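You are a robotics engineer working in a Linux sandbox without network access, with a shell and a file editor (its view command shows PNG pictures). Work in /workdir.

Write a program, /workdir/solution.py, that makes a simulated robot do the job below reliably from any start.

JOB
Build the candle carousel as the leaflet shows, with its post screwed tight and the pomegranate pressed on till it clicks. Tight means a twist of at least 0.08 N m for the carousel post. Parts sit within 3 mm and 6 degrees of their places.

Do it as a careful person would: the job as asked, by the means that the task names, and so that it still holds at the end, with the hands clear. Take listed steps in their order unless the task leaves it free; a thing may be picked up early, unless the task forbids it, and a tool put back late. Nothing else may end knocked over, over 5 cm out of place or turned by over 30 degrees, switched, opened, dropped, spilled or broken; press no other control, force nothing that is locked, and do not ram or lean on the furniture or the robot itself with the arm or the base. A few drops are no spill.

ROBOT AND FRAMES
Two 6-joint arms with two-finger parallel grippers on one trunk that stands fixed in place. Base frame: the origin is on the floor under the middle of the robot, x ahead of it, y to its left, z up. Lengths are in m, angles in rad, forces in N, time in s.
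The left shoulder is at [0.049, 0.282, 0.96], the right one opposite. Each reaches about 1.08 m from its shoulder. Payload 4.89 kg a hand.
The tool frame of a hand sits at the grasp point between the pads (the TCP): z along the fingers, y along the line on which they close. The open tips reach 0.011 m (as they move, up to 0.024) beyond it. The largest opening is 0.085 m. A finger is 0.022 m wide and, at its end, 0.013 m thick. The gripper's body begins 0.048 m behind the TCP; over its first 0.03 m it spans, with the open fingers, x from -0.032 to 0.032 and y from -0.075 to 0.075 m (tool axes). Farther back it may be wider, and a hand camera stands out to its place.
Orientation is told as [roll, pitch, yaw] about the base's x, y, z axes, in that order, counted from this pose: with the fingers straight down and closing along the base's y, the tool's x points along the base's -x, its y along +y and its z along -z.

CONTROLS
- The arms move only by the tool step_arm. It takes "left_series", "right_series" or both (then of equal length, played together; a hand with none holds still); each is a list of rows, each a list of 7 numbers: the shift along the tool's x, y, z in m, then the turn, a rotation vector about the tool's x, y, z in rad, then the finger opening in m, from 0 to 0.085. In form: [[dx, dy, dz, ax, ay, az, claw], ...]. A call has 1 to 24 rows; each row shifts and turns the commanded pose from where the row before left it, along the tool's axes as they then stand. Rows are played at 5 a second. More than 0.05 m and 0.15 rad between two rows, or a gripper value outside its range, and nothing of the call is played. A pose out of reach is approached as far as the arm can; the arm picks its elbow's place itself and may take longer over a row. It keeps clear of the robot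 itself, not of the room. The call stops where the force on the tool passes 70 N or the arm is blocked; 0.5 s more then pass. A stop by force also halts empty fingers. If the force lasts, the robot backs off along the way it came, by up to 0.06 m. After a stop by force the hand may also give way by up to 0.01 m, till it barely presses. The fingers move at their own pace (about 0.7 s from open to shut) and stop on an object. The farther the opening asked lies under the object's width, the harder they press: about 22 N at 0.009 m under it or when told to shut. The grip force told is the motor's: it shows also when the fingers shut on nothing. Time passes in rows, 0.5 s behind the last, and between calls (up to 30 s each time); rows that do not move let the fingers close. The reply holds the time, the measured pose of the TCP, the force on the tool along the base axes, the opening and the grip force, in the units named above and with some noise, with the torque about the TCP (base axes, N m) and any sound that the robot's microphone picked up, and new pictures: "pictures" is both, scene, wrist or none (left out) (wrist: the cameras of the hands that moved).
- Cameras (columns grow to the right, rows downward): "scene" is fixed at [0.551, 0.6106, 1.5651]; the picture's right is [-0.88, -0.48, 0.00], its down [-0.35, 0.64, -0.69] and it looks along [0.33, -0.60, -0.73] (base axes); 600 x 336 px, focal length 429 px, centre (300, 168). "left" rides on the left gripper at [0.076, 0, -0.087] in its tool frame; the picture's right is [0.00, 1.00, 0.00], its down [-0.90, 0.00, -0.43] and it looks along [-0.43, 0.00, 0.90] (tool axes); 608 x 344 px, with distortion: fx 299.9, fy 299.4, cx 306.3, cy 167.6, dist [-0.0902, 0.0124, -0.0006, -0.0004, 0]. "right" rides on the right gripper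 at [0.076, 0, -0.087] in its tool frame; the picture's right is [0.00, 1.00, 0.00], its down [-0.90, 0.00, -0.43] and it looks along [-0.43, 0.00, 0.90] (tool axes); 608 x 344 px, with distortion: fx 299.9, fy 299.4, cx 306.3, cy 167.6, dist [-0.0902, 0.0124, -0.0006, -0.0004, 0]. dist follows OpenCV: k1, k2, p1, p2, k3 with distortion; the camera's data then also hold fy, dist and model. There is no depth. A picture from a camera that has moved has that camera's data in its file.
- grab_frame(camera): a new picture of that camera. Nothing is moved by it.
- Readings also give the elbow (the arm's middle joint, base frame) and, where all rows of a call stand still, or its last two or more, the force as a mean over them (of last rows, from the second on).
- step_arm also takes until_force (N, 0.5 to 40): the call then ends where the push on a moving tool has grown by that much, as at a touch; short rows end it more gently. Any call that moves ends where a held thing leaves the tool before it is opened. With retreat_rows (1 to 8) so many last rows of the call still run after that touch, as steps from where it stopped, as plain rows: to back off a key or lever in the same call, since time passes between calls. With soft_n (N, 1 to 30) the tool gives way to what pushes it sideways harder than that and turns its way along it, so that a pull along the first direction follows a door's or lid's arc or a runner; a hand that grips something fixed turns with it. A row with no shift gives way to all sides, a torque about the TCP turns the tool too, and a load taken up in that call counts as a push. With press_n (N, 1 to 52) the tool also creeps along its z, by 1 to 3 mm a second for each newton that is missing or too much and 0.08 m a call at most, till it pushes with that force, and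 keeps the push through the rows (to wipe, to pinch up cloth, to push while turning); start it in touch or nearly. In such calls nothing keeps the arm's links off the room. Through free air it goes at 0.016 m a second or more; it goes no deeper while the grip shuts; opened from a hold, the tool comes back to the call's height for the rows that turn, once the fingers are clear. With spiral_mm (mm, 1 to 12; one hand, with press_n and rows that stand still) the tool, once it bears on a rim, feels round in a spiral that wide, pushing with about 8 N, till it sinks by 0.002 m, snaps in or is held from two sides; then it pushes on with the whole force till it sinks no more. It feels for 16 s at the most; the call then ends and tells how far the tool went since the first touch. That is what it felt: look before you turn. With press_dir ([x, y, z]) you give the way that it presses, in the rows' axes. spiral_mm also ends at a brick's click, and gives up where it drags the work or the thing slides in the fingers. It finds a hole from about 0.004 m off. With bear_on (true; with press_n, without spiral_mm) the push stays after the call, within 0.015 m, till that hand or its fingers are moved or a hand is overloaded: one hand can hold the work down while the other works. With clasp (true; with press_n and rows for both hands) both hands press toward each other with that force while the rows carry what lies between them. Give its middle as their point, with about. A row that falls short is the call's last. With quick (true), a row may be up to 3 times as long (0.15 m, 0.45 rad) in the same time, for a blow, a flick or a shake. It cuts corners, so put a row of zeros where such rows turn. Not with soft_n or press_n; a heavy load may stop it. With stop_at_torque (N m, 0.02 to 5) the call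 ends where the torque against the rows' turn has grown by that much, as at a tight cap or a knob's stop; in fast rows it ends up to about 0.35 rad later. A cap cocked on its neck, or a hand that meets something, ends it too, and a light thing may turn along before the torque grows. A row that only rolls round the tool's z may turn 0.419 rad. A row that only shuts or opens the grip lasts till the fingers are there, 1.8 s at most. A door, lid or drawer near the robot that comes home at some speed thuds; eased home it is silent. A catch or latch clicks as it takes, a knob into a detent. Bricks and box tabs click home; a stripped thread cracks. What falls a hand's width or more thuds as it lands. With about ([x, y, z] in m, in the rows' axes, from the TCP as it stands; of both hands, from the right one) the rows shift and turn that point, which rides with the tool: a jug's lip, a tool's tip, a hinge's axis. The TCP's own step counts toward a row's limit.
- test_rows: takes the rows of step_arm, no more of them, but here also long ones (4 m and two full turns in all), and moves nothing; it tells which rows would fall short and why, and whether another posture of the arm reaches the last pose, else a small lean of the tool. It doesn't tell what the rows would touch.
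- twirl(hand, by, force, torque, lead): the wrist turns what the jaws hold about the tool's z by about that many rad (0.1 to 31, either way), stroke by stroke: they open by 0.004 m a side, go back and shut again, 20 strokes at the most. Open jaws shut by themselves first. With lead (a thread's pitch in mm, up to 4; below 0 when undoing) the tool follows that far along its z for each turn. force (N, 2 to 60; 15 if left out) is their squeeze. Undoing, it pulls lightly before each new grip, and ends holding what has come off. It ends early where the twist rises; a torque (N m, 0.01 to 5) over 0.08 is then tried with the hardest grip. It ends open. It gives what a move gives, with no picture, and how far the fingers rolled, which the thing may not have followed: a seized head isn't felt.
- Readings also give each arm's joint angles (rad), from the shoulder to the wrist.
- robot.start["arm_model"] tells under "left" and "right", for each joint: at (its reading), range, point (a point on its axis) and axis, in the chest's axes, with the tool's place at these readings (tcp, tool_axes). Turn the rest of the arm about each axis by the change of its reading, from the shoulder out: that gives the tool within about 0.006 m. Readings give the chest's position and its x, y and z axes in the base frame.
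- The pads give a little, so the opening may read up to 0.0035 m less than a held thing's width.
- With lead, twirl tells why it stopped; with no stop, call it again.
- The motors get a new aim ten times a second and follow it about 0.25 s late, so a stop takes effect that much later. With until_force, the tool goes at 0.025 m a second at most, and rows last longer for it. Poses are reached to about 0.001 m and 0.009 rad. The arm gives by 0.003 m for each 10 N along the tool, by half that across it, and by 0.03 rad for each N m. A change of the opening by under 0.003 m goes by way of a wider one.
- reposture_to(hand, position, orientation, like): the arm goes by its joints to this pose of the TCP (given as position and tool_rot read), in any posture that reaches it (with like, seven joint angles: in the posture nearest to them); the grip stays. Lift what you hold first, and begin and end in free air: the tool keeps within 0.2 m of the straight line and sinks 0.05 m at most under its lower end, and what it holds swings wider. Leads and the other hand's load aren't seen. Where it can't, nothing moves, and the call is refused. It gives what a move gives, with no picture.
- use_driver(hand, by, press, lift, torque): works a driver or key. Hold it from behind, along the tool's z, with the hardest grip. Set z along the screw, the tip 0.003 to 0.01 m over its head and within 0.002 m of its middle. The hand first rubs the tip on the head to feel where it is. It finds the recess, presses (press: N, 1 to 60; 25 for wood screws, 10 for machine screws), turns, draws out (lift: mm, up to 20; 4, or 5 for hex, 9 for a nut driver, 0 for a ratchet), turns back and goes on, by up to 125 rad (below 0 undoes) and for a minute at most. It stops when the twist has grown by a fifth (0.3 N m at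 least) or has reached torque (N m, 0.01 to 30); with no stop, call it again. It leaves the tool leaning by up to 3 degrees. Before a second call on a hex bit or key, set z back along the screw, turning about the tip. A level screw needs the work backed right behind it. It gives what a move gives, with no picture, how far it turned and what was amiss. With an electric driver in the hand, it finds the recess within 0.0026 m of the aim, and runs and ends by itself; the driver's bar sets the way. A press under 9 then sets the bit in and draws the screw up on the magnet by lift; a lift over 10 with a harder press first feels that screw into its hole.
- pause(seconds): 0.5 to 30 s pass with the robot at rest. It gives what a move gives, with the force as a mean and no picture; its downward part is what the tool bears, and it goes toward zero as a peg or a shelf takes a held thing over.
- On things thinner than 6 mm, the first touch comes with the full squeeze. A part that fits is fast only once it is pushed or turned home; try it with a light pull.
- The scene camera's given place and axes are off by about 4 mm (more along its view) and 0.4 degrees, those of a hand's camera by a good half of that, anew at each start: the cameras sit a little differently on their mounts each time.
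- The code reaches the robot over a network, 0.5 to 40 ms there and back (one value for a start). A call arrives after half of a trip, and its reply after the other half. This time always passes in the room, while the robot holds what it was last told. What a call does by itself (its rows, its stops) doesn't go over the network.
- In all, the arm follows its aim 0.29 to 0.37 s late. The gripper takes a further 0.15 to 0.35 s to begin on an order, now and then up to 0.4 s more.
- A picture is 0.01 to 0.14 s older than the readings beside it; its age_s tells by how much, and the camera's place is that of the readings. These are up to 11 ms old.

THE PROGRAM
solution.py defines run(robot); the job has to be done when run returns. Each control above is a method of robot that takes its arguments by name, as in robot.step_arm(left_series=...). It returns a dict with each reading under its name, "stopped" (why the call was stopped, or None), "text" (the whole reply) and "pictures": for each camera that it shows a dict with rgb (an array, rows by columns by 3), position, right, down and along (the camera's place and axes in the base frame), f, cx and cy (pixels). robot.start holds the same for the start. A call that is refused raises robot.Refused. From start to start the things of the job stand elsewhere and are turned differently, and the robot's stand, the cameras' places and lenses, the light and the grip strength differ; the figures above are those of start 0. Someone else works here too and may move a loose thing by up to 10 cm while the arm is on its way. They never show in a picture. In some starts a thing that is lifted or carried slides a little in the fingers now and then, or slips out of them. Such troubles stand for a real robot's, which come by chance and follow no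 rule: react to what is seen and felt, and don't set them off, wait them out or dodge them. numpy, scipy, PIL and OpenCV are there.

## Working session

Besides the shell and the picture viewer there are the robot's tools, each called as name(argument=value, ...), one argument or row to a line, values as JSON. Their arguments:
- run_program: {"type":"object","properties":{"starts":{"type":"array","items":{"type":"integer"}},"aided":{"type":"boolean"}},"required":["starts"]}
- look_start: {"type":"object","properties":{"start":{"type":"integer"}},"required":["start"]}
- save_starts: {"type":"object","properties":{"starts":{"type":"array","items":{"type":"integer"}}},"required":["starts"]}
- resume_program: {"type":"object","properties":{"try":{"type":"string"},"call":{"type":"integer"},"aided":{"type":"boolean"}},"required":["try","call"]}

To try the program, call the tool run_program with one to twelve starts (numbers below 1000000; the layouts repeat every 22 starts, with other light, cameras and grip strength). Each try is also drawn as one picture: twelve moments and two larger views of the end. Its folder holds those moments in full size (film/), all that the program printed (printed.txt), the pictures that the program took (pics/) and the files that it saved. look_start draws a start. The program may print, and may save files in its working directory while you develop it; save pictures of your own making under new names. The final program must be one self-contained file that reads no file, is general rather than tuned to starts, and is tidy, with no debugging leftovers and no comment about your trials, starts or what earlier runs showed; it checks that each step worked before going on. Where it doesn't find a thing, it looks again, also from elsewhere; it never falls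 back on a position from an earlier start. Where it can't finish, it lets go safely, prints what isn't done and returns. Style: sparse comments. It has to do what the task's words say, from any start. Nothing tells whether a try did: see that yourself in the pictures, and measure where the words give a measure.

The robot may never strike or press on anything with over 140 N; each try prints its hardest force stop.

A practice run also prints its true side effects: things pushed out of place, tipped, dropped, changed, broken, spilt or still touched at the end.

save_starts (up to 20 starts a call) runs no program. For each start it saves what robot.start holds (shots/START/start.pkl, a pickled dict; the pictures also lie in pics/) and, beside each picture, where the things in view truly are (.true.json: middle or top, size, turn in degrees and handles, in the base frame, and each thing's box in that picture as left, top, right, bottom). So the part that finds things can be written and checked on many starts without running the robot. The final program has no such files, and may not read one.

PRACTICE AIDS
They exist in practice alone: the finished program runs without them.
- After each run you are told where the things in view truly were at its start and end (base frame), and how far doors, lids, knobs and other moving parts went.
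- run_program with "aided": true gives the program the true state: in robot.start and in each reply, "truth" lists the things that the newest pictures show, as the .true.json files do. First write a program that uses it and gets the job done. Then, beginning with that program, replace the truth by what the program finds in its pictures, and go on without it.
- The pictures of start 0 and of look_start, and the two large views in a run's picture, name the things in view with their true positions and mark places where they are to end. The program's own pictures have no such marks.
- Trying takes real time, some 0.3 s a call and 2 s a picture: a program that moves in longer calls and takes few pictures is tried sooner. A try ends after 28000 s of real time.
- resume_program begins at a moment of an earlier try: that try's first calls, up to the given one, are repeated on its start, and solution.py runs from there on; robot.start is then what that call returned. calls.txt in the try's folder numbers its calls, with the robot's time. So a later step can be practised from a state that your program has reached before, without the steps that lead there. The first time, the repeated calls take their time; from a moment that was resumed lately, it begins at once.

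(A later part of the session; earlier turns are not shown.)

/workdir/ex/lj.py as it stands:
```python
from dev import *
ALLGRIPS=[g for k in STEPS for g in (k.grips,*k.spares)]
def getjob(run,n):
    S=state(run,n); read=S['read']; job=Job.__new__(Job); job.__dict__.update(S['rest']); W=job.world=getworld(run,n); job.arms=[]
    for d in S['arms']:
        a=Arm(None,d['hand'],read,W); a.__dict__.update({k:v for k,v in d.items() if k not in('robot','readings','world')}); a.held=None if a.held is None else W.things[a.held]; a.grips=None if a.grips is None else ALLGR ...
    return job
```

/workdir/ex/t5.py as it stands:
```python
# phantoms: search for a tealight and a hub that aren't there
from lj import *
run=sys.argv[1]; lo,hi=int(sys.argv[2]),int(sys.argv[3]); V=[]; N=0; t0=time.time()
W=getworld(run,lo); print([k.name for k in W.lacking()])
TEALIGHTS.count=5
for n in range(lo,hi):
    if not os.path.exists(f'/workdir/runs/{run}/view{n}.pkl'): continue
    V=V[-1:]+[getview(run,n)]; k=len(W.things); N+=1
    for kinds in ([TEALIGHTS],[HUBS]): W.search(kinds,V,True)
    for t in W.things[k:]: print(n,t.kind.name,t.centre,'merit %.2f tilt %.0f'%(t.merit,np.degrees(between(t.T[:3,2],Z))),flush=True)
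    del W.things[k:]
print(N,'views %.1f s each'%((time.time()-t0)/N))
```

```bash
cd /workdir; cat src/f_find.py
```

```text
# ---------------------------------------------------------------- finding things

DESK_GUESS = 0.739
MAT_SIZE = np.array([0.155, 0.35])
MAT_HEIGHT = 0.009
DESK = np.array([(-0.185, -0.61), (0.41, 0.42)])
FIXTURE_CLOUD = RACKS.cloud(4 * MM)
HOLDER = pose(0.11 * X)
LEVEL = spread((0.004, 0.004, 1e-5), (1e-5, 1e-5, 0.1))
RNG = np.random.default_rng(1)


def grid(centre, half, step):
    x, y = (c + np.arange(-h, h, step) for c, h in zip(centre, half))
    return np.stack(np.broadcast_arrays(x[:, None], y, centre[2]), -1)


def peaks(score, count, apart):
    top = score >= cv2.dilate(score, np.ones((apart, apart), np.uint8))
    where = np.argwhere(top)
    return where[np.argsort(-score[top])[:count]]


def blobs(view, height, colour, least, most):
    """Rays to the middles of the patches of one colour and size, the largest first."""
    mask = ((view.maps[colour] > 0.5) & view.clear).astype(np.uint8)
    _, _, stats, middles = cv2.connectedComponentsWithStats(mask)
    scale = np.linalg.norm(view.onto(middles, height) - view.eye, axis=1) / view.focal[0] / MM
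    area = stats[:, 4] * scale ** 2 * (view.rays(middles) @ view.T[:3, 2]) ** 3
    return [(min(area[k] / most, 0.5) / scale[k], view.rays(middles[k]))
            for k in range(1, len(area)) if least < area[k] < most and stats[k, 4] > 10]


def discs(view, radius, places, step):
    """Rays to the most nearly round outlines of one radius in a level plane."""
    pixels = view.project(places)
    seen = cv2.erode(view.shows(pixels).astype(np.uint8), np.ones((5, 5), np.uint8))
    flat = np.log(view.sample(pixels) + 10)
    slope = np.gradient(flat, axis=0) + 1j * np.gradient(flat, axis=1)
    edge = (slope ** 2).sum(-1)
    edge = edge / (np.abs(edge) + 0.003) * seen
    span = np.arange(-int(radius / step) - 3, int(radius / step) + 4)
    offset = span[:, None] + 1j * span
    ring = np.exp(-0.5 * (np.abs(offset) - radius / step) ** 2)
    ring = ring / ring.sum() * np.exp(2j * np.angle(offset))
    score = cv2.filter2D(edge.real, -1, ring.real) + cv2.filter2D(edge.imag, -1, ring.imag)
    return [(score[i, j], unit(places[i, j] - view.eye)) for i, j in peaks(score, 8, 9) if score[i, j] > 0.25]


def colour_score(kind, T, views, greed=0.0):
    """How well the pictures show a part's colours at each of a stack of poses; `greed` rewards covering more."""
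    points, vivid, dark = apply(T, kind.points), np.isin(kind.colours, (RED, GREEN)), kind.colours == DARK
    worth = 2 * (vivid / max(vivid.sum(), 1) + dark / max(dark.sum(), 1)) / len(views)
    total, weight, gain = 0, 2, 0
    for view in views:
        pixels = view.project(points)
        facing = kind.facing[((apply(inv(T), view.eye) - kind.shape.centre) @ SIGHTS.T).argmax(1)] * view.shows(pixels)
        suits, counts = view.suits(kind.colours, pixels), np.minimum(2 * facing, 1) * ~dark
        total, weight = total + dot(counts, suits), weight + counts.sum(1)
        gain = gain + (facing * (suits - 0.5 + 0.3 * dark)) @ worth
    return total / weight + greed * gain


def climb(kind, T, views, doubt):
    """Betters the best of a stack of poses by random steps of about the size of `doubt`."""
    start, score = apply(T, kind.shape.centre), colour_score(kind, T, views, 1)
    for keep, size in zip((40, 30, 20, 15, 10, 8, 6, 5, 4, 3), np.geomspace(1, 0.2, 10)):
        best = np.resize(np.argsort(-score)[:keep], 300)
        T, start = T[best], start[best]
        noise = RNG.normal(0, size, (300, 6)) @ np.linalg.cholesky(doubt).T
        noise[:min(keep, len(score))] = 0
        centre = apply(T, kind.shape.centre)
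        T = pose(centre + noise[:, :3], rot(noise[:, 3:])) @ pose(-centre) @ T
        strayed = np.linalg.norm(centre + noise[:, :3] - start, axis=1)
        score = colour_score(kind, T, views, 1) - 0.03 * (strayed / 0.01) ** 2
    return T[score.argmax()]


class World:
    def __init__(self):
        self.board = None
        self.things = []
        self.last_seen = None

    @property
    def unknown_height(self):
        """How high something may stand that isn't accounted for."""
        return 0.0 if self.all(FOOTS) and self.all(POSTS) else 0.21 if self.built() else 0.17

    def all(self, kind):
        return [thing for thing in self.things if thing.kind is kind]

    @property
    def foot(self):
        return self.all(FOOTS)[0]

    def built(self):
        return [thing for thing in self.things if thing.base]

    def base(self, kind):
        return self.all(kind.joint.base)[0]

    def free_seats(self, kind):
        taken = [thing.seat for thing in self.all(kind) if thing.base]
        return [k for k in range(kind.count) if k not in taken]

    def forget(self, thing):
        self.things.remove(thing)
        self.last_seen = np.r_[thing.centre[:2], self.board[2, 3]]

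    def cover(self, *without):
        return [(BOARD, self.board)] + [(t.shape, t.T) for t in self.things if t not in without]

    def floor(self, points):
        on_mat = (np.abs(apply(inv(self.board), points)[..., :2]) < MAT_SIZE + 2 * MM).all(-1)
        height = self.board[2, 3] - MAT_HEIGHT * ~on_mat
        for foot in self.all(FOOTS):
            height = np.where(np.linalg.norm(points[..., :2] - foot.T[:2, 3], axis=-1) < 0.077, foot.T[2, 3], height)
        return height

    def inward(self, points, margin):
        """The shifts that take points to a margin within the desk's edges."""
        local = apply(inv(self.board), points)[..., :2]
        return (np.clip(local, DESK[0] + margin, DESK[1] - margin) - local) @ self.board[:3, :2].T

    def on_desk(self, point):
        return not self.inward(point, -0.025).any()

    def find_board(self, views):
        step = 0.006
        places = grid((0.8, 0, DESK_GUESS), (0.6, 0.8), step)
        total, count = 0, 1e-3
        for view in views:
            pixels = view.project(places)
            total = total + view.shows(pixels) * (view.suits(MAT, pixels) - view.suits(WOOD, pixels))
            count = count + view.shows(pixels)
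        plan, best = total / count, (0, None)
        for yaw in np.radians(np.arange(-88, 90, 2)):
            local = grid((0, 0, 0.002), (0.42, 0.42), step) @ rot(yaw * Z)
            outside = (np.abs(local[..., :2]) - MAT_SIZE).max(-1)
            mask = np.where(outside < 0, 0.3 + 0.7 * (outside > -0.03), -1.0 * (outside < 0.03))
            racks = (np.abs(np.abs(local[..., 1]) - 0.182) < 0.011) & (np.abs(local[..., 0] + 0.04) < 0.08)
            mask[racks] = -2
            score = cv2.filter2D(plan, -1, mask / np.abs(mask).sum(), borderType=cv2.BORDER_CONSTANT)
            if score.max() > best[0]:
                best = score.max(), pose(places.reshape(-1, 3)[score.argmax()], rot(yaw * Z))
        if best[0] < 0.2:
            return False
        T, share, _ = fit(BOARD, best[1], views, (), spread(0.02, (1e-4, 1e-4, 0.05)), (12, 8, 5, 3, 2))
        if share > 0.3:
            self.board = T
        return share > 0.3

    def find_leaflet(self, views):
        face = np.array([(0.45 * h, y, h) for h in (0.008, 0.03, 0.06) for y in np.linspace(-0.2, 0.2, 21)])
        beside = np.array([(-0.01, y, 0) for y in np.linspace(-0.22, 0.22, 21)]
                          + [(x, s * y, 0) for x in (0, 0.01, 0.02) for y in (0.22, 0.23, 0.24) for s in (1, -1)])
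        T = self.board @ pose(grid((0.2, 0, -MAT_HEIGHT), (0.06, 0.25), 0.005).reshape(-1, 3))
        score = 0
        for view in views:
            for points, sign in ((face, -1), (beside, 1)):
                pixels = view.project(apply(T, points))
                score = score + (sign * view.shows(pixels) * (view.suits(WOOD, pixels) - 0.5)).sum(1)
        T, share, _ = fit(LEAFLET, T[score.argmax()], views, (), spread((0.01, 0.01, 1e-4), (1e-4, 1e-4, 0.04)))
        self.things = [t for t in self.things if t.kind is not LEAFLETS] + [Thing(LEAFLETS, T)]
        return share > 0.2

    def explained(self, view, ray, unlike):
        """Whether a ray meets a known thing, other than of the kinds that are `unlike` what is sought."""
        fan = unit(ray + 0.012 * np.array([X, -X, Y, -Y, 0 * X]))
        cover = [(thing.shape, thing.T) for thing in self.things if thing.kind not in unlike]
        return view.covered(fan, np.full(5, np.inf), cover).sum() > 1

    def spot(self, view, ray):
        return view.eye + ray * (self.board[2, 3] + 0.012 - view.eye[2]) / min(ray[2], -1e-3)

    def oddities(self, view):
        """Places on the desk where a picture shows red or green that nothing known accounts for."""
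        rays = [ray for colour in (RED, GREEN) for _, ray in blobs(view, self.board[2, 3], colour, 20, 3000)]
        spots = [self.spot(view, ray) for ray in rays if not self.explained(view, ray, [FOOTS])]
        return list(filter(self.on_desk, spots))

    def guess(self, kind, view, ray, by_patch, views, odd):
        """The pose, usual or `odd`, in which a part on this ray would show its colours best."""
        count, level, ground = 1600 if odd else 400, kind is FOOTS, self.floor(self.spot(view, ray))
        if kind is TEALIGHTS and not by_patch:
            return pose(view.eye + ray * (ground + 0.022 - view.eye[2]) / ray[2], OVERHAND)
        R = rot(RNG.uniform(0, 7, (count, 1)) * Z) @ rot(RNG.normal(0, 0.06 * (not level), (count, 3)))
        R = R @ RNG.choice(kind.lies if odd else kind.rests, count)
        if odd and not level:
            R[::2] = Rotation.random(count // 2, RNG).as_matrix()
        if by_patch:
            mark = R @ kind.points[kind.colours == kind.patch[0]].mean(0)
        else:
            mark = R @ kind.shape.centre + R[:, :, 2] * R[:, 2:, 2] * kind.disc[1] / 2
        lowest = (R[:, 2] @ kind.shape.corners[::3].T).min(1)
        height = ground + mark[:, 2] - lowest + RNG.choice((0, 0, 0, 0, 0.005, 0.012, 0.016), count) * (not level)
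        T = pose(view.eye + ray * ((height - view.eye[2]) / ray[2])[:, None] - mark, R)
        return climb(kind, T, views, LEVEL if level else spread(0.003, 0.15) * (1 if by_patch else 0.2))

    def rested(self, kind, T):
        """The nearest pose in which a round part lies still on the mat or the desk."""
        rests = kind.lies[:, :, 2] @ rot(-np.arctan2(T[1, 2], T[0, 2]) * Z)
        R = align(T[:3, 2], rests[(rests @ T[:3, 2]).argmax()]) @ T[:3, :3]
        centre = apply(T, kind.shape.centre)
        centre[2] = self.floor(centre) - ((kind.shape.corners - kind.shape.centre) @ R[2]).min()
        return pose(centre - R @ kind.shape.centre, R)

    def test(self, kind, T, views, without=()):
        """Fits a part near a pose; its merit tells how well the pictures bear it out."""
        def attempt(T, doubt, reaches, favour=1.0):
            T, share, count = fit(kind.shape, T, views, self.cover(*without), doubt, reaches)
            points = apply(T, kind.cloud)
            favour /= 1 + 5 * np.mean(points[:, 2] < self.floor(points) - 0.005)
            return favour * share * count * colour_score(kind, T[None], views, 1)[0], T, share, count

        first, doubt = T, LEVEL if kind is FOOTS else spread(0.005, 0.15)
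        tried = [attempt(T, doubt, (6, 5, 4, 3, 2, 2))]
        for twins in kind.twins:
            T = tried[0][1] @ twins
            tried.append(attempt(T[colour_score(kind, T, views, 1).argmax()], doubt, (3, 2, 2)))
        if kind not in (FOOTS, VANES):
            for start in (first, *(T for _, T, _, _ in tried)):
                tried.append(attempt(self.rested(kind, start), LEVEL, (6, 4, 3, 2), 1.4))
        _, T, share, count = max(tried, key=itemgetter(0))
        lowest = apply(T, kind.shape.corners)[:, 2].min() - self.board[2, 3] + MAT_HEIGHT
        buried = np.mean(RACKS.distance(apply(inv(self.board) @ T, kind.cloud)) < 0)
        merit = share * colour_score(kind, T[None], views)[0] / kind.par * ramp(count, 8, 20)
        return Thing(kind, T, merit * (-0.006 < lowest < 0.2 and buried < 0.27))

    def missing(self, kind):
        return kind.count - len(self.all(kind))

    def lacking(self):
        return [kind for kind in (FOOTS, *STEPS) if self.missing(kind)]

    def admit(self, thing):
        if thing.merit > 0.55 and self.missing(thing.kind):
            if all(np.linalg.norm(thing.centre - t.centre) > 0.012 for t in self.things):
                self.things.append(thing)

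    def places(self, kind):
        """The holder and the free seats in which a part may stand."""
        bases = [base for base in self.all(kind.joint and kind.joint.base) if base.base or base.kind is FOOTS]
        seats = [base.T @ kind.joint.seats[k] for base in bases for k in self.free_seats(kind)]
        return [self.board @ HOLDER, *(raised(T, THREAD) for T in seats)] if kind is POSTS else seats

    def search(self, kinds, views, blanks=False):
        """Adds the missing parts that the pictures show; with `blanks`, also those that hide their colour."""
        seeds, level = [], self.board[2, 3] + 0.012
        for kind in filter(self.missing, kinds):
            for T in self.places(kind):
                if colour_score(kind, T[None], views)[0] > 0.35:
                    self.admit(self.test(kind, T, views))
        for view, kind in itertools.product(views, filter(self.missing, kinds)):
            if kind.patch:
                seeds += [(*seed, view, kind, True) for seed in blobs(view, level, *kind.patch)]
            if kind.disc and (blanks or not kind.patch):
                places = grid(view.onto(view.size * (0.5, 0.4), level + 0.003), (0.3, 0.42), kind.disc[0] / 14)
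                seeds += [(*seed, view, kind, False) for seed in discs(view, kind.disc[0], places, kind.disc[0] / 14)]
        examined = []
        for _, ray, view, kind, by_patch in sorted(seeds, key=lambda seed: (not seed[4], -seed[0])):
            spot = self.spot(view, ray)
            if not self.missing(kind) or sum(k is kind and np.linalg.norm(spot - s) < 0.015 for k, s in examined) > 2:
                continue
            unlike = [FOOTS, TEALIGHTS] if kind is HUBS else [FOOTS] * by_patch
            if not self.on_desk(spot) or (kind is not FOOTS and self.explained(view, ray, unlike)):
                continue
            seeing = [v for v in views if v.inside(v.project(spot), -20)]
            seeing = sorted(seeing, key=lambda v: np.linalg.norm(v.eye - spot) * (v is not view))[:4]
            rivals = [k for k in (TEALIGHTS, FINIALS) if by_patch and kind.patch[0] == RED] or [kind]
            best = Thing(kind, None)
            for odd in (False, True):
                for rival in rivals if best.merit < 0.85 else ():
                    T = self.guess(rival, view, ray, by_patch, seeing, odd)
                    if colour_score(rival, T[None], seeing)[0] > 0.45:
                        thing = self.test(rival, T, seeing)
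                        best = thing if thing.merit > best.merit + 0.1 * odd else best
            self.admit(best)
            examined.append((kind, spot))

    def search_all(self, views, blanks=False):
        for kinds in ([FOOTS], [POSTS], [VANES], [TEALIGHTS, FINIALS], [HUBS]):
            self.search(kinds, views, blanks)

    def move(self, thing, T):
        """Notes a new pose; what sits on the thing goes along."""
        change, thing.T = T @ inv(thing.T), T
        for other in self.things:
            if other.base is thing:
                self.move(other, change @ other.T)

    def claim(self, thing):
        """Notes a loose part as seated if it lies in one of its seats already; tells whether it does."""
        kind, trial = thing.kind, copy.copy(thing)
        trial.base, trial.fast = self.base(kind), kind is not POSTS
        for number in self.free_seats(kind):
            trial.seat = number
            if offset(kind, trial.seated(), thing.T) < 0.7 * kind.joint.slack:
                thing.base, thing.seat, thing.fast = trial.base, number, trial.fast
        return thing.base is not None

    def exposed(self, thing, view):
        """The share of a thing that a picture ought to show."""
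        points = apply(thing.T, thing.kind.points)
        rays, distance = unit(points - view.eye), np.linalg.norm(points - view.eye, axis=1)
        return np.mean(view.shows(view.project(points)) & ~view.covered(rays, distance, self.cover(thing)[1:]))

    def refit(self, thing, views):
        """Brings a loose thing's pose up to date, or forgets the thing if it isn't there."""
        found = self.test(thing.kind, thing.T, views, [thing])
        if found.merit > 0.45:
            thing.T = found.T
        else:
            self.forget(thing)
        return found.merit > 0.45

    def update(self, view, wanted):
        """Checks the wanted thing and its neighbours against a picture; tells whether all are as they were."""
        same = True
        for thing in [t for t in self.things if t.kind in STEPS and t.base is None and t.held is None]:
            before = thing.T
            if thing is wanted or (np.linalg.norm(thing.centre - view.eye) < 0.3 and self.exposed(thing, view) > 0.8
                                   and colour_score(thing.kind, thing.T[None], [view])[0] < 0.6):
                same &= self.refit(thing, [view]) and offset(thing.kind, before, thing.T) < 0.004
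        self.search_all([view])
        return same

    def wound(self, hub, views):
        """The seated hub's pose, turned to where the pictures show its slots and its vanes."""
        T, away = hub.seated() @ SPINS, np.pi - np.abs(circle(len(SPINS)) - np.pi)
        slots = np.tile(colour_score(HUBS, T, views, 1).reshape(6, -1).mean(0), 6)
        score = slots + 0.15 * np.exp(-(away / 0.1) ** 2) + 0.15 * (away < np.pi / 6)
        for vane in (thing for thing in self.all(VANES) if thing.base):
            score += colour_score(VANES, T @ VANES.joint.seats[vane.seat] @ DROOP, views)
        return T[score.argmax()]

    def track(self, base, views):
        """Brings the pose of the foot, the post or the hub up to date; tells whether the pictures showed it."""
        if base.kind is HUBS:
            start, doubt = self.wound(base, views), spread((0.003, 0.003, 0.0003), (0.015, 0.015, 0.08))
        else:
            start, doubt = base.seated() if base.base else base.T, LEVEL
        T, share, count = fit(base.shape, start, views, self.cover(base), doubt, (7, 5, 3, 2, 2))
        seen = share > 0.7 * base.kind.par and count > 20
        if seen:
            self.move(base, T)
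        return seen

    def sits(self, thing, view):
        """Whether a picture shows a part in its seat."""
        for hub in (other for other in (thing, thing.base) if other.kind is HUBS):
            self.track(hub, [view])
        seat, centre = thing.seated(), thing.shape.centre
        T, share, _ = fit(thing.shape, seat, [view], self.cover(thing), spread(0.002, 0.06))
        near = np.linalg.norm(apply(T, centre) - apply(seat, centre)) < thing.kind.joint.slack
        return share > 0.6 * thing.kind.par and near and between(T[:3, 2], seat[:3, 2]) < 0.14
```

```bash
cd /workdir; cat src/g_arm.py src/h_plan.py
```

```text
# ---------------------------------------------------------------- arms

UPPER_ARM, FOREARM, OFFSET, WRIST, TOOL = 0.425, 0.392, 0.134, 0.1, 0.242
LINK_RADIUS = 0.058
HOVER = 0.055
DOWN = np.diag([-1.0, 1.0, -1.0])


class Trouble(Exception):
    """A step didn't go as planned; the text says what was seen or felt."""


class Arm:
    def __init__(self, robot, hand, readings, world):
        self.robot, self.hand, self.readings, self.world = robot, hand, readings, world
        self.side = 1 if hand == "left" else -1
        chest = pose(readings["chest position"], np.array(readings["chest axes"]).T)
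        self.base = apply(chest, readings["arm_model"][hand]["point"][0])
        self.rest = pose(self.base + (0.38, -self.side * OFFSET, 0.12), DOWN)
        self.aim = self.T
        self.claw = OPEN
        self.camera = CAMERA
        self.held = self.grips = None
        self.busy = True
        self.heard = ""

    @property
    def T(self):
        R = Rotation.from_euler("xyz", self.readings[self.hand + "_tool_rot"]).as_matrix()
        return pose(self.readings[self.hand + "_position"], R @ DOWN)

    @property
    def width(self):
        return self.readings[self.hand + "_gripper_width"]

    @property
    def load(self):
        return self.held and (self.held.shape, self.held.held)

    def joints(self, T):
        """Joint angles for tool poses, and their room to the limits (below 0: out of reach, from 1: ample)."""
        x, z = T[..., :3, 0], T[..., :3, 2]
        wrist = T[..., :3, 3] - TOOL * z - self.base
        swing = np.arctan2(wrist[..., 1], wrist[..., 0]) + self.side * np.arcsin(
            OFFSET / np.maximum(np.hypot(wrist[..., 0], wrist[..., 1]), OFFSET))
        u, v = heading(swing), heading(swing + np.pi / 2)
        a = unit(np.cross(z, v))
        ahead, up = dot(wrist - WRIST * a, u), (wrist - WRIST * a)[..., 2]
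        reach = np.hypot(ahead, up)
        elbow = np.arccos(np.clip((reach ** 2 - UPPER_ARM ** 2 - FOREARM ** 2) / (2 * UPPER_ARM * FOREARM), -1, 1))
        shoulder = np.arctan2(ahead, up) - np.arctan2(FOREARM * np.sin(elbow), UPPER_ARM + FOREARM * np.cos(elbow))
        pitch, lean = np.arctan2(-a[..., 2], dot(a, u)), np.arcsin(np.clip(dot(z, v), -1, 1))
        roll = np.arctan2(dot(x, np.cross(z, a)), -dot(x, a))
        room = np.min([(0.808 - reach) / 0.03, (reach - 0.22) / 0.05, (3.0 - np.abs(roll)) / 0.25,
                       (1.2 - np.abs(lean)) / 0.3, (1.5 - np.abs(pitch)) / 0.3], axis=0)
        return np.stack([swing, shoulder, elbow, pitch, lean, roll], -1), room

    def skeleton(self, q):
        """Tool poses for joint angles, with the centres of balls that fill forearm and wrist."""
        swing, shoulder, elbow, pitch, lean, roll = np.moveaxis(q[..., None], -2, 0)
        u, v = heading(swing[..., 0]), heading(swing[..., 0] + np.pi / 2)
        bend = self.base + UPPER_ARM * (np.sin(shoulder) * u + np.cos(shoulder) * Z)
        end = bend + FOREARM * (np.sin(shoulder + elbow) * u + np.cos(shoulder + elbow) * Z)
        a = np.cos(pitch) * u - np.sin(pitch) * Z
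        z = np.cos(lean) * np.cross(v, a) + np.sin(lean) * v
        x = np.sin(roll) * np.cross(z, a) - np.cos(roll) * a
        inner = end - self.side * OFFSET * v
        wrist = inner + WRIST * a
        balls = [*np.linspace(bend, end, 7), (end + inner) / 2, inner, (inner + wrist) / 2, wrist]
        return pose(wrist + TOOL * z, np.stack([x, np.cross(z, x), z], -1)), np.stack(balls, -2)

    def call(self, control, **arguments):
        self.busy = True
        try:
            reply = control(**arguments)
        except self.robot.Refused as refusal:
            raise Trouble(f"the robot refused: {refusal}") from refusal
        self.readings.update(reply)
        if self.held:
            self.held.T = self.T @ self.held.held
        self.heard += "".join(line for line in reply["text"].splitlines() if line.startswith("heard"))
        return reply

    def play(self, poses, picture=False, **options):
        """Plays one row for each pose; tells why it was stopped, or None."""
        steps = inv(np.array([self.aim, *poses[:-1]])) @ np.array(poses)
        rows = [[*map(float, step[:3, 3]), *map(float, rotvec(step[:3, :3])), float(self.claw)] for step in steps]
        for first in range(0, len(rows), 24):
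            if picture and first + 24 >= len(rows):
                options["pictures"] = "wrist"
            series = {self.hand + "_series": rows[first:first + 24]}
            stopped = self.call(self.robot.step_arm, **series, **options)["stopped"]
            self.aim = self.on_path([self.aim, *poses[first:first + 24]]) if stopped else poses[first:first + 24][-1]
            if self.held and self.empty():
                thing, self.held = self.held, None
                self.world.forget(thing)
                self.set_claw(self.grips.width + 0.006)
                raise Trouble(f"a {thing.kind.name} slipped out of the fingers")
            if stopped:
                break
        return stopped

    def on_path(self, path):
        """After a stop the commanded pose lies on the path, as far along as the tool got."""
        fine = np.vstack([blend(a, b, np.linspace(0, 1, 40)) for a, b in zip(path, path[1:])])
        nearest = fine[np.linalg.norm(fine[:, :3, 3] - self.T[:3, 3], axis=1).argmin()]
        return nearest if np.less(gap(nearest, self.T), (0.003, 0.02)).all() else self.T

    def line(self, T, step=0.02, start=None):
        start = self.aim if start is None else start
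        distance, angle = gap(start, T)
        count = int(max(distance / step, angle / 0.1)) + 1
        return list(blend(start, T, np.arange(1, count + 1) / count))

    def go(self, poses, picture=False):
        """Plays rows to their end; a hand that lags is waited for, one that has drifted is led back."""
        goal = poses[-1]
        for waited in range(3):
            stopped = self.play(poses, picture)
            if stopped:
                raise Trouble(f"the {self.hand} hand didn't get there: {stopped}")
            if np.less(gap(self.T, goal), (0.006, 0.04)).all():
                return
            if waited:
                self.aim = self.T
            poses = self.line(goal) + [goal] * 3
        raise Trouble(f"the {self.hand} hand fell short")

    def settle(self, T, within, axis=Z, tip=0 * Z):
        """Eases down `axis` onto a pose till the point `tip` of the tool is on its line; tells whether it touched."""
        start = pose(0.003 * axis) @ T
        for _ in range(4):
            if self.touches(self.line(start, 0.005) + self.line(T, 0.0012, start), 3):
                return True
            if np.linalg.norm(np.cross(apply(self.T, tip) - apply(T, tip), axis)) < within:
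                break
            self.aim = blend(self.aim, self.T, [0.5])[0]
        return False

    def touches(self, poses, force):
        """Moves till the push has grown by `force`; tells whether it did."""
        stopped = self.play(poses, until_force=force)
        if stopped and "as much as was asked" not in stopped:
            raise Trouble(stopped)
        return bool(stopped)

    def feel(self, shift, force, step=0.004):
        return self.touches(self.line(pose(shift) @ self.aim, step), force)

    def set_claw(self, width):
        self.claw = float(np.clip(width, 0, OPEN))
        self.play([self.aim] * 2)

    def empty(self):
        return self.width < self.grips.width - min(0.0045, self.grips.width / 2)

    def view(self):
        """The picture that came with the last move."""
        cover = [(gripper(round(self.width / MM)), self.T)]
        return View(self.readings["pictures"][self.hand], self.T @ self.camera, cover)

    def look(self, poses):
        """Plays rows and gives a picture from the hand at rest."""
        self.go([*poses, poses[-1], poses[-1]], picture=True)
        if gap(self.T, self.aim)[0] > 0.0015:
            self.aim = pose(self.T[:3, 3], self.aim[:3, :3])
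        return self.view()

    def withdraw(self):
        return self.look(self.line(backed(self.aim, HOVER), 0.012))

    def let_go(self, margin):
        """Opens the fingers by a margin and draws them back; gives the picture from there."""
        thing, self.held = self.held, None
        thing.held = None
        self.set_claw(self.grips.width + margin)
        return self.withdraw()

    def calibrate(self, views):
        """Finds the camera's true seat from where its pictures show the open fingers."""
        bare, fits = [copy.copy(view) for view in views], []
        for view in bare:
            view.T, view.cover = CAMERA, []
        for shift in (CAMERA[:3, 3] - self.camera[:3, 3], *RNG.normal(0, 0.0035, (30, 3))):
            fits.append(fit(gripper(85.2, 5.1), pose(shift), bare, (), spread(0.005, 0.003), (14, 10, 6, 3, 2, 2)))
            if fits[-1][1] > 0.85:
                break
        T, share, _ = max(fits, key=itemgetter(1))
        if share > 0.7:
            camera = inv(T) @ CAMERA @ PAD_BIAS
            for view in views:
                view.T = view.T @ inv(self.camera) @ camera
            self.camera = camera


# ---------------------------------------------------------------- planning

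STEEPEST = 1.13
DROP_MARGIN = 0.024
SHOVE = 0.035
PACE = np.array([16, 16, 12, 7, 7, 7])


class Space:
    """The room round one arm as it is now, with some things left out."""

    def __init__(self, world, arm, other, other_pose, without=()):
        self.world, self.arm = world, arm
        clouds = [apply(t.T, t.kind.cloud) for t in world.things if t not in without and t.held is None]
        self.tree = cKDTree(np.vstack([apply(world.board, FIXTURE_CLOUD), *clouds]))
        T, balls = other.skeleton(other.joints(other_pose)[0])
        self.other = np.vstack([balls, apply(T, np.outer((0, -0.08, -0.16), Z))])

    def room_gap(self, points):
        local = apply(inv(self.world.board), points)
        walls = np.minimum(DESK[1, 0] - local[..., 0], local[..., 1] - DESK[0, 1]) - 0.01
        return np.minimum(points[..., 2] - self.world.floor(points) - self.world.unknown_height, walls).min(-1)

    def clearance(self, T, claw, load=None, cap=0.02):
        """Free distance round hand, arm and load at each pose; below 0 where it touches or can't reach."""
        q, room = self.arm.joints(T)
        bodies = [(gripper(round(claw / MM)), T)] + ([(load[0], T @ load[1])] if load else [])
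        balls = self.arm.skeleton(q)[1]
        own = np.concatenate([balls, apply(T, np.outer((0, -0.08, -0.16), Z))], 1)
        least = np.min([np.where(room > 0, cap, -1), self.room_gap(balls) - LINK_RADIUS,
                        self.tree.query(balls, distance_upper_bound=0.1)[0].min(1) - LINK_RADIUS - 0.005,
                        np.linalg.norm(own[:, :, None] - self.other, axis=-1).min((1, 2)) - 0.19,
                        *(self.room_gap(apply(P, shape.corners)) for shape, P in bodies)], axis=0)
        for shape, P in bodies:
            alive = least > -0.005
            least[alive] = np.minimum(least[alive], shape.clearance(P[alive], self.tree, cap))
        return least

    def leg(self, a, b, fine=1):
        """Poses along the straight way between two sets of joint angles."""
        T = self.arm.skeleton(np.linspace(a, b, 9))[0]
        steps = np.array([gap(A, B) for A, B in zip(T, T[1:])]) / (0.046, 0.14)
        return self.arm.skeleton(np.linspace(a, b, fine * (int(8 * steps.max()) + 1) + 1))[0][1:]

    def stations(self, T):
        """Poses round a pose by way of which it may be reached or left."""
        inward = unit((self.arm.base - T[:3, 3]) * (1, 1, 0))
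        shifts = [up * Z + back * inward for up in (0.04, 0.09, 0.15, 0.22, 0.29) for back in (0, 0.07, 0.16)]
        shifts += [up * Z + 0.07 * side for up in (0, 0.17) for side in heading(circle(8))]
        poses = pose([-0.06 * T[:3, 2], *shifts]) @ T
        return poses[poses[:, 2, 3] < 1.14]

    def route(self, goal, claw, load, margin):
        """Rows of poses from the arm's aim to the goal that keep a margin from everything, or None."""
        ends = np.array([self.arm.aim, goal])
        slack, (first, last) = self.clearance(ends, claw, load), self.arm.joints(ends)[0]
        vias = np.vstack([self.stations(T) for T in ends])
        swing, *_, roll = (first + last) / 2
        nodes = np.vstack([first, last, self.arm.joints(vias[self.clearance(vias, claw, load) > margin])[0],
                           (swing, 0.25, 1.55, 0, 0, roll), (swing, -0.2, 1.9, 0, 0, roll)])
        astray = self.world.inward(self.arm.skeleton(nodes)[0][:, :3, 3], 0.09) * bool(load)
        effort = np.linalg.norm((nodes[:, None] - nodes) * PACE, axis=-1) + 1 + 200 * np.linalg.norm(astray, axis=1)

        @functools.lru_cache(None)
        def free(a, b):
            T = self.leg(nodes[a], nodes[b], 3)
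            away = np.linalg.norm(T[:, None, :3, 3] - ends[:, :3, 3], axis=-1)
            need = np.minimum((np.minimum(slack, 0.8 * slack) - 0.001 + 0.25 * away).min(1), margin)
            return all((self.clearance(T[k::3], claw, load) > need[k::3]).all() for k in (2, 0, 1))

        for _ in range(250):
            previous, path = dijkstra(effort, indices=0, return_predecessors=True)[1], [1]
            while path[0] > 0:
                path.insert(0, previous[path[0]])
            if path[0] < 0:
                break
            steps = list(zip(path, path[1:]))
            blocked = next((step for step in steps if not free(*step)), None)
            if not blocked:
                legs = [self.leg(nodes[a], nodes[b]) for a, b in steps]
                return [T for leg in legs for T in (*leg, leg[-1])][:-1]
            effort[blocked] = np.inf
        return None

    def lift(self):
        """Rows that take a part just gripped clear of its neighbours and away from the desk's edge."""
        arm = self.arm
        inward = self.world.inward(arm.held.centre, 0.08)
        for shift in (inward, inward / 2, 0 * Z, -0.03 * (arm.aim[:3, 2] + Z)):
            rows = pose(np.linspace(0.012 * Z, shift + 0.03 * Z, 4)) @ arm.aim
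            if self.clearance(rows, arm.width, arm.load).min() > 0.004:
                break
        return list(rows)

    def viewpoints(self, point, distance, used):
        """Tool poses from which the hand's camera has a clear and new sight of a point, handiest first."""
        R = np.array([rot(yaw * Z) @ DOWN @ rot(pitch * Y) for yaw in circle(12) for pitch in (0.3, 0, -0.3, -0.6)])
        sight = R @ CAMERA[:3, :3] @ unit((0, -0.2, 1))
        T = pose(point - distance * sight - R @ CAMERA[:3, 3], R)
        q, room = self.arm.joints(T)
        cover = self.world.cover(self.arm.held)[1:]
        cost = np.abs(q - self.arm.joints(self.arm.aim)[0]).max(1) + 3 * (1 + sight[:, 2]) - np.minimum(room, 1)
        for k in np.argsort(cost):
            eye = point - distance * sight[k]
            if any(np.linalg.norm(eye - view.eye) < 0.3 * distance for view in used):
                continue
            reaches = (shape.cast(apply(inv(P), eye), sight[k:k + 1] @ P[:3, :3])[0][0] for shape, P in cover)
            if self.clearance(T[k:k + 1], self.arm.claw, self.arm.load)[0] > 0.019 and min(reaches) >= distance - 0.04:
                yield T[k]

    def rate(self, tools, paths, claw, load=None):
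        """For each stack of equally good tool poses, the least cost of working at one, and that pose."""
        T = tools.reshape(-1, 4, 4)
        paths = [T, *paths(T)]
        room = np.min([self.arm.joints(P)[1] for P in paths], axis=0)
        least = np.where(room > 0.1, 0.015, 0)
        for P in paths:
            alive = least > 0.0015
            least[alive] = np.minimum(least[alive], self.clearance(P[alive], claw, load, 0.015))
        cost = 2 * (1 - np.minimum(room, 1)) ** 2 + 0.5 * (1 + T[:, 2, 2]) + 0.05 * np.abs(self.arm.joints(T)[0][:, 5])
        cost = np.where(least > 0.0015, cost + 0.012 / np.maximum(least, 1e-4) - 0.8, np.inf).reshape(tools.shape[:-2])
        return cost.min(-1), np.take_along_axis(tools, cost.argmin(-1)[..., None, None, None], -3)[..., 0, :, :]

    def rate_picks(self, thing, grips):
        """Costs and tool poses of taking a part with each grip."""
        def paths(tools):
            lifted = pose(way_out(thing)) @ tools
            return backed(tools, 0.015), backed(tools, 0.035), backed(tools, HOVER), lifted, backed(lifted, 0.03)

        cost, tools = self.rate(spun(thing.kind, thing.T[None]) @ grips.before[:, None], paths, grips.opening)
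        askew = np.abs(grips.before - grips.after).max((1, 2)) > 1e-6
        return np.where(askew & (thing.T[2, 1] > -0.2), np.inf, cost + grips.cost), tools

    def rate_seats(self, kind, holds):
        """Costs and tool poses, by hold and free seat, of putting a part in; a hold is the tool in the part's frame."""
        def paths(tools):
            return raised(tools, depth), raised(tools, depth + 0.03), backed(tools, 0.02), backed(tools, HOVER)

        seats, depth = self.world.base(kind).T @ kind.joint.seats[self.world.free_seats(kind)], kind.joint.depth
        first, index = np.unique(holds.round(9), axis=0, return_index=True, return_inverse=True)[1:]
        cost, tools = self.rate(spun(kind, seats) @ holds[first, None, None], paths, kind.grips.width + 0.006)
        return cost[index.ravel()], tools[index.ravel()]

    def resting_places(self):
        """Tool poses just over free spots of the mat, each with the handy rest that the load should fall into."""
        thing, claw = self.arm.held, self.arm.grips.width + DROP_MARGIN
        spots = apply(self.world.board, grid((0, 0, 0), (0.09, 0.29), 0.029).reshape(-1, 3))
        free = np.minimum(self.tree.query(spots + 0.01 * Z)[0], 0.09)
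        spots = spots[np.argsort(0.1 * np.linalg.norm(spots - self.arm.base, axis=1) - free)[:12]]
        places = pose(spots[:, None], rot(circle(24)[:, None] * Z)).reshape(-1, 4, 4)
        corners, centre = apply(thing.held, thing.shape.corners), apply(thing.held, thing.shape.centre)
        rests = np.vstack(spun(thing.kind, pose(R=thing.kind.rests)) @ inv(thing.held))
        R = rests[rests[:, 2, 2].argmin(), :3, :3]

        def over(R, points, height):
            return places @ pose(np.r_[-R[:2] @ centre, height - (points @ R[2]).min()], R)

        for lean in np.linspace(STEEPEST, 0.4, 5):
            leaning = rot(unit(np.cross(Z, R[:, 2])) * max(between(R[:, 2], -Z) - lean, 0)) @ R
            tools = over(leaning, np.vstack([corners, gripper(round(claw / MM)).corners]), 0.008)
            cost = self.rate(tools[:, None], lambda T: (raised(T, 0.04), backed(T, HOVER)), claw, self.arm.load)[0]
            order = np.argsort(cost + np.linspace(0, 0.5, len(cost)) + RNG.uniform(0, 1, len(cost)))
            if cost.min() < np.inf:
                return [(tools[k], over(R, corners, 0)[k] @ thing.held) for k in order[:20] if cost[k] < np.inf]
        return []

    def ways_out(self, thing):
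        """The directions in which a part can slide, and how much open space it has at the end of each."""
        world, ways, points = self.world, heading(circle(24)), apply(thing.T, thing.kind.cloud[::5])
        swept = points + 0.003 * Z + np.multiply.outer((0.3, 0.6, 1, 1.3), SHOVE * ways)[:, :, None]
        fixed = [(RACKS, world.board)] + [(t.shape, t.T) for t in world.things if t.base or t.kind not in STEPS]
        room = np.min([swept[..., 2] - world.floor(swept), *(s.distance(apply(inv(T), swept)) for s, T in fixed)], 0)
        free = (room.min((0, 2)) > -0.003) & (dot(world.inward(thing.centre + SHOVE * ways, 0.06), ways) > -0.001)
        return ways[free], np.minimum(self.tree.query([swept[-1], swept[-1] + 0.12 * Z])[0], 0.1).mean((0, 2))[free]

    def shoves(self, thing):
        """Ways to push a part into the open with the shut fingers, as (cost, tool pose, shift)."""
        def approach(T):
            return [backed(T, distance) for distance in (0, 0.015, 0.035, HOVER)]

        def sweep(T):
            return *approach(T), pose(shifts / 2) @ T, *approach(pose(shifts) @ T)

        points, fingers, (ways, openness) = apply(thing.T, thing.kind.cloud), gripper(0), self.ways_out(thing)
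        behind, tree = points[:, None] - 0.006 * ways - 0.002 * Z, cKDTree(points)
        # The fingers must meet a steep face or a raised edge; up a slope they would only pin the part.
        square = np.argwhere((tree.query(behind)[0] > 0.005) & (behind[..., 2] > points[:, 2].min() + 0.004))
        if not len(square):
            return []
        n, k = RNG.choice(square, 2000).T
        R = Rotation.from_euler("zyz", RNG.uniform(0, (7, STEEPEST, 7), (len(k), 3))).as_matrix() @ DOWN
        tips = apply(pose(R=R), fingers.corners[fingers.corners[:, 2] > 0.02])
        leading = tips[np.arange(len(k)), dot(tips, ways[k, None] - Z).argmax(1)]
        tools, shifts = pose(behind[n, k] - 0.002 * Z - leading, R), (SHOVE + 0.006) * ways[k]
        cost = 150 * np.linalg.norm(np.cross(points[n] - thing.centre, ways[k]), axis=1) - 200 * openness[k]
        cost += self.rate(tools[:, None], sweep, 0)[0]
        return [(c, T, shift) for c, T, shift in zip(cost, tools, shifts)
                if c < np.inf and fingers.clearance(np.array(approach(T)), tree, 0.004).min() > 0.003]


def way_out(thing):
    """The shift that frees a part from where it lies."""
    lift = 0.032 if thing.kind is POSTS else thing.kind.joint.depth + 0.003
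    return lift * thing.T[:3, 2] if thing.T[2, 2] > 0.98 else 0.008 * Z
```

```bash
cd /workdir; cp -r src old/src28; cd ex; sed -i 's/^TEALIGHTS.count=5/TEALIGHTS.count=5; W.places=lambda k: []/' t5.py; (timeout 280 python t5.py 027_start7 223 262 2>&1 | tail -30) & (timeout 280 python t5.py 027_start5 183 211 > /tmp/t5b.txt 2>&1) ; wait; tail -30 /tmp/t5b.txt
```

```text
['vane']
16 views 3.1 s each
```

```bash
cd /workdir; cat src/a_base.py src/d_kinds.py
```

```text
"""Builds the candle carousel: post, tealights, hub, vanes, pomegranate."""
import collections
import contextlib
import copy
import functools
import itertools
from operator import itemgetter

import cv2
import numpy as np
from scipy.linalg import block_diag
from scipy.ndimage import map_coordinates
from scipy.sparse.csgraph import dijkstra
from scipy.spatial import ConvexHull, cKDTree
from scipy.spatial.transform import Rotation

MM = 1e-3
X, Y, Z = np.eye(3)
HANDS = ("left", "right")


# ---------------------------------------------------------------- poses

def unit(v):
    v = np.asarray(v, float)
    return v / np.maximum(np.linalg.norm(v, axis=-1, keepdims=True), 1e-12)


def dot(a, b):
    return (a * b).sum(-1)


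def rot(v):
    return Rotation.from_rotvec(v).as_matrix()


def rotvec(R):
    return Rotation.from_matrix(R).as_rotvec()


def pose(p=(0, 0, 0), R=np.eye(3)):
    p, R = np.asarray(p, float), np.asarray(R, float)
    T = np.zeros(np.broadcast_shapes(p.shape[:-1], R.shape[:-2]) + (4, 4))
    T[..., :3, :3], T[..., :3, 3], T[..., 3, 3] = R, p, 1
    return T


def turn(v):
    return pose(R=rot(v))


def inv(T):
    Rt = np.swapaxes(T[..., :3, :3], -1, -2)
    return pose(-(Rt @ T[..., :3, 3:])[..., 0], Rt)


def apply(T, points):
    """Points (N, 3) or one point carried by one pose or by a stack of poses."""
    points = np.asarray(points, float)
    if points.ndim == 1:
        return T[..., :3, :3] @ points + T[..., :3, 3]
    return points @ np.swapaxes(T[..., :3, :3], -1, -2) + T[..., None, :3, 3]


def align(a, b):
    """The least rotation that takes direction a to direction b."""
    axis = np.cross(a, b)
    angle = np.arctan2(np.linalg.norm(axis), np.dot(a, b))
    if np.linalg.norm(axis) < 1e-9:
        axis = np.cross(a, X if abs(a[0]) < 0.9 else Y)
    return rot(unit(axis) * angle)


def between(a, b):
    return np.arccos(np.clip(np.sum(unit(a) * unit(b), -1), -1, 1))


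def gap(A, B):
    """Distance and angle between two poses."""
    return np.linalg.norm(A[:3, 3] - B[:3, 3]), np.linalg.norm(rotvec(A[:3, :3].T @ B[:3, :3]))


def blend(A, B, t):
    t = np.asarray(t, float)[:, None]
    return pose(A[:3, 3] + t * (B[:3, 3] - A[:3, 3]), A[:3, :3] @ rot(t * rotvec(A[:3, :3].T @ B[:3, :3])))


def circle(count):
    return np.arange(count) * 2 * np.pi / count


def heading(angle):
    return np.stack([np.cos(angle), np.sin(angle), 0 * angle], -1)


def raised(T, height):
    return pose(np.multiply.outer(height, Z)) @ T


def backed(T, distance):
    return T @ pose(np.multiply.outer(distance, -Z))


def nudge(T, centre, step):
    """T shifted by step[:3] and turned by step[3:] about `centre`, all in outer axes."""
    R = rot(step[3:])
    return pose(centre + step[:3] - R @ centre, R) @ T




# ---------------------------------------------------------------- grips, seats and sorts of parts

OVERHAND = rot(np.pi * X)
SPINS = turn(circle(180)[:, None] * Z)
SLIDES = pose(np.linspace(-0.03, 0.03, 21)[:, None] * Z)
SIGHTS = np.array([rot(2.4 * k * Z) @ (np.sqrt(1 - z * z), 0, z) for k, z in enumerate(np.linspace(-1, 1, 300))])
VANE_CLOUD = cKDTree(VANE.cloud(3 * MM))
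PEG = np.array([0.018, 0, -0.0128])
DROOP = nudge(np.eye(4), VANE.centre, np.array([0, 0, 0, 0, 0.06, 0]))
THREAD = 0.004


class Grips:
    """Ways to take a part at one width: the tool's pose in the part's frame before and after closing, and a cost."""

    def __init__(self, width, margin, *ways):
        self.width, self.opening = width * MM, min((width + 2 * margin) * MM, OPEN)
        self.before, self.after, self.cost = map(np.array, zip(*itertools.chain(*ways)))

    def narrowed(self):
        """The same grips for tight spots, with the fingers barely open."""
        return Grips(self.width / MM, 2.8, zip(self.before, self.after, self.cost + 1))


def grasp(point, R, width, depth=5, aside=0):
    """The tool's pose with the pads' ends `depth` beyond a point (all in mm)."""
    return pose(np.multiply(point, MM) - R @ (aside * MM, 0, fingertip(width * MM) - depth * MM), R)


def round_grips(width, lowest, pitches, side=np.eye(4)):
    for pitch in np.radians(pitches):
        aside = -5 * np.sign(pitch) * (abs(pitch) > 0.3)
        height = lowest + 5 * np.cos(pitch) + (11 - abs(aside)) * abs(np.sin(pitch))
        T = side @ grasp((0, 0, height), OVERHAND @ rot(pitch * Y), width, aside=aside)
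        yield T, T, 0.5 * pitch ** 2


def disc_spares(shape, width, lowest):
    sides = np.eye(4), pose(2 * shape.centre, OVERHAND)
    height = 2 * shape.centre[2] / MM
    edgewise = grasp((width / 2 - 4, 0, height / 2), np.c_[-Y, Z, -X], height)
    return [Grips(width, 7, *(round_grips(width, lowest, range(-60, 91, 15), side) for side in sides)),
            Grips(height, 7, [(side @ edgewise, side @ edgewise, 2) for side in sides])]


def stem_grips(height, width, depth, pitches, best=0.0, aside=0):
    for pitch in np.radians(pitches):
        T = grasp((0, 0, height), OVERHAND @ rot(pitch * Y), width, depth, aside * np.sign(pitch))
        yield T, T, 0.6 * (pitch - best) ** 2 + 4 / depth


def side_grips(heights, width, depth, lean, aside=0):
    """Grips across the axis of a lying part, the first heights preferred."""
    for (k, height), pitch, sign in itertools.product(enumerate(heights), range(-lean, lean + 1, 15), (1, -1)):
        R = OVERHAND @ rot(sign * np.radians(90 + pitch) * Y)
        T = grasp((0, 0, height), R, width, depth, sign * aside)
        yield T, T, 0.6 * np.radians(pitch) ** 2 + 0.3 * k


def clear_of(cloud, T, opening):
    poses = backed(T, np.array([0, 0.006, 0.012, 0.03]))
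    return gripper(round(opening)).clearance(poses, cloud, 0.002).min() > 0.0008


def tab_grips():
    """Grips on a vane's tab that keep clear of the hub; those that come askew right a lying vane as they close."""
    for x, pitch, flip in itertools.product((23, 30), np.radians((-30, -15, 0, 15, 30, 45)), (0, 1)):
        for z in range(8, 18):
            T = grasp((x, 0, z), rot(flip * np.pi * Z) @ OVERHAND @ rot(pitch * Y), 2.5)
            if clear_of(VANE_CLOUD, T, 15) and apply(T, gripper(3).corners)[:, 2].min() > 0.003:
                for skew in (0, 0.2, 0.4, 0.6):
                    before = nudge(T, 0.013 * Z, np.array([0, 0, 0, skew, 0, 0]))
                    yield before, T, pitch ** 2 + 1.5 * flip + 0.03 * z + 6 * skew ** 2
                break


def all_round(cloud, width, line, points, frame=np.eye(4), cost=0):
    """Grips from all round a closing line that keep clear of the rest of the part."""
    ways = [frame @ grasp(point, align(Y, sign * unit(line)) @ rot(pitch * Y), width)
            for point in points for sign in (1, -1) for pitch in circle(24)]
    return Grips(width, 6, [(T, T, cost) for T in ways if clear_of(cloud, T, width + 12)])


class Joint:
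    """Where a sort of part sits on its base; how deep it goes in, its play at the mouth and its slack once in (mm)."""

    def __init__(self, base, seats, depth, play, slack, push):
        self.base, self.seats, self.push = base, seats, push
        self.depth, self.play, self.slack = depth * MM, np.multiply(play, MM), slack * MM


class Kind:
    """A sort of part. `rests` are the (roll, pitch) in which it is handy, `falls` others in which it may lie.

    A `patch` (colour, least and most mm2) or a `disc` (radius, thickness) betrays it; `twins` are moves that leave it
    looking much the same; `par` is how well a picture usually bears it out. `spares` are grips to shift it with."""

    def __init__(self, name, shape, count, par, rests=((0, 0),), falls=(), patch=None, disc=None, twins=(),
                 joint=None, grips=None, spares=()):
        self.name, self.shape, self.count, self.par = name, shape, count, par
        self.patch, self.disc, self.twins = patch, disc, twins
        self.joint, self.grips, self.spares = joint, grips, [*spares, *(spare.narrowed() for spare in spares)]
        self.lies = Rotation.from_euler("xy", [*rests, *falls], degrees=True).as_matrix()
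        self.rests = self.lies[:len(rests)]
        self.cloud = shape.cloud(max(3 * MM, shape.radius / 18))
        self.points, normals, self.colours = shape.samples(30)
        facing = []
        for eye in shape.centre + 0.3 * SIGHTS:
            rays = self.points - eye
            seen = shape.cast(eye, unit(rays))[0] > np.linalg.norm(rays, axis=1) - MM
            facing.append(seen * np.abs(dot(unit(rays), normals)))
        self.facing = np.array(facing)


LEAFLETS = Kind("leaflet", LEAFLET, 1, 1)
FOOTS = Kind("foot", FOOT, 1, 0.38, disc=(0.077, 0.018), twins=[SPINS[:45]])
POSTS = Kind("post", POST, 1, 0.48, [(0, 0), (0, 90)], patch=(WALNUT, 500, 3000),
             twins=[SLIDES, SLIDES @ pose(0.125 * Z, OVERHAND)],
             joint=Joint(FOOTS, pose([(0, 0, 0)]), 10.4, (1, 1), 5, push=8),
             grips=Grips(16, 10, stem_grips(110, 16, 14, range(-30, 31, 15)),
                         stem_grips(110, 16, 3.5, (-45, 45, 52, 60), aside=7)),
             spares=[Grips(16, 8, side_grips((70, 90, 50, 110, 30, 8, 124), 16, 4, 45))])
TEALIGHTS = Kind("tealight", TEALIGHT, 4, 0.85, falls=[(0, 90), (0, 157)], patch=(RED, 60, 1500), disc=(0.019, 0.016),
                 joint=Joint(FOOTS, pose(RINGS), 4, (0.9, 0.9), 2.5, push=5),
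                 grips=Grips(38, 7, round_grips(38, 6, (-30, -20, -10, 0, 10, 20, 30, 45, 60))),
                 spares=disc_spares(TEALIGHT, 38, 4))
HUBS = Kind("hub", HUB, 1, 0.82, falls=[(0, 90), (0, 180)], disc=(0.028, 0.018),
            twins=[SPINS[:30], pose(2 * HUB.centre, OVERHAND) @ SPINS[:30]],
            joint=Joint(POSTS, pose([0.125 * Z]), 31.4, (2, 2), 3, push=8),
            grips=Grips(55.5, 7, round_grips(55.5, 4, range(-30, 61, 15))), spares=disc_spares(HUB, 55.5, 4))
VANES = Kind("vane", VANE, 6, 0.77, [(-23, 14), (-23, 14), (-22, 5), (0, 4)],
             falls=[(135, 0), (154, 16), (-81, -15), (-105, -18)],
             patch=(GREEN, 15, 900), twins=[BLADE @ turn([np.pi * X]) @ inv(BLADE)],
             joint=Joint(HUBS, pose(0.018 * Z, rot(circle(6)[:, None] * Z)), 12.8, (1.3, 0.6), 5, push=5),
             grips=Grips(2.5, 6.25, tab_grips()),
             spares=[all_round(VANE_CLOUD, 2.5, Y, [(18, 0, 13), (30, 0, 15), (43, 0, 15), (18, 0, -7)]),
                     all_round(VANE_CLOUD, 1.7, Z, [(66, 12, 0), (66, -12, 0), (78, 0, 0)], BLADE),
                     all_round(VANE_CLOUD, 37.7, X, [(30.85, 0, 13), (30.85, 0, 15)]),
                     all_round(VANE_CLOUD, 11.9, X, [(17.95, 0, -8)], cost=1),
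                     all_round(VANE_CLOUD, 78, X, [(51, 0, 4.6)], cost=2)])
FINIALS = Kind("pomegranate", FINIAL, 1, 0.58, [(0, 0), (0, 77)], patch=(RED, 150, 900),
               joint=Joint(HUBS, pose([0.021 * Z]), 10.4, (2, 2), 4, push=10),
               grips=Grips(27, 7, stem_grips(33.7, 27, 8, range(-60, 61, 15), -0.3)),
               spares=[Grips(27, 7, *(stem_grips(33.7, 27, depth, range(-135, 136, 15)) for depth in (8, 2.5))),
                       all_round(cKDTree(FINIAL.corners), 53.2, (0.22, 0, 1), [(1, 0, 26.3)], cost=2),
                       Grips(13, 5, side_grips((5,), 13, 3, 30, -4))])
STEPS = (POSTS, TEALIGHTS, HUBS, VANES, FINIALS)


def spun(kind, T, count=24):
    """For each of a stack of poses, those that are as good for a part of this kind."""
    return T[:, None] @ turn(circle(1 if kind is VANES else count)[:, None] * Z)


def offset(kind, A, B):
    """How far a part's ends lie apart between two poses; a round part's turn about its axis doesn't count."""
    ends = kind.shape.corners if kind is VANES else kind.shape.corners * Z
    return np.linalg.norm(apply(A, ends) - apply(B, ends), axis=1).max()


class Thing:
    """A part at a pose: loose, `held` (its pose in the tool's frame), or in seat number `seat` of `base`.

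    `tries` counts the attempts at its next step, `tried` those with each grip."""

    def __init__(self, kind, T, merit=0.0):
        self.kind, self.shape, self.T, self.merit = kind, kind.shape, T, merit
        self.base = self.seat = self.held = None
        self.fast = False
        self.tries = 0
        self.tried = collections.Counter()

    @property
    def centre(self):
        return apply(self.T, self.shape.centre)

    def tool_for(self, T, near):
        """Of the tool poses that bring the held part to a pose, the one turned most like `near`."""
        tools = spun(self.kind, T[None], 360)[0] @ inv(self.held)
        return tools[dot(tools[:, :3, :3], near[:3, :3]).sum(1).argmax()]

    def seated(self):
        """Its pose if it sits as it should, turned about its axis as it is now."""
        seat = raised(self.base.T @ self.kind.joint.seats[self.seat], THREAD * (not self.fast))
        if self.kind is VANES:
            return seat @ DROOP
        return pose(seat[:3, 3], align(self.T[:3, 2], seat[:3, 2]) @ self.T[:3, :3])
```

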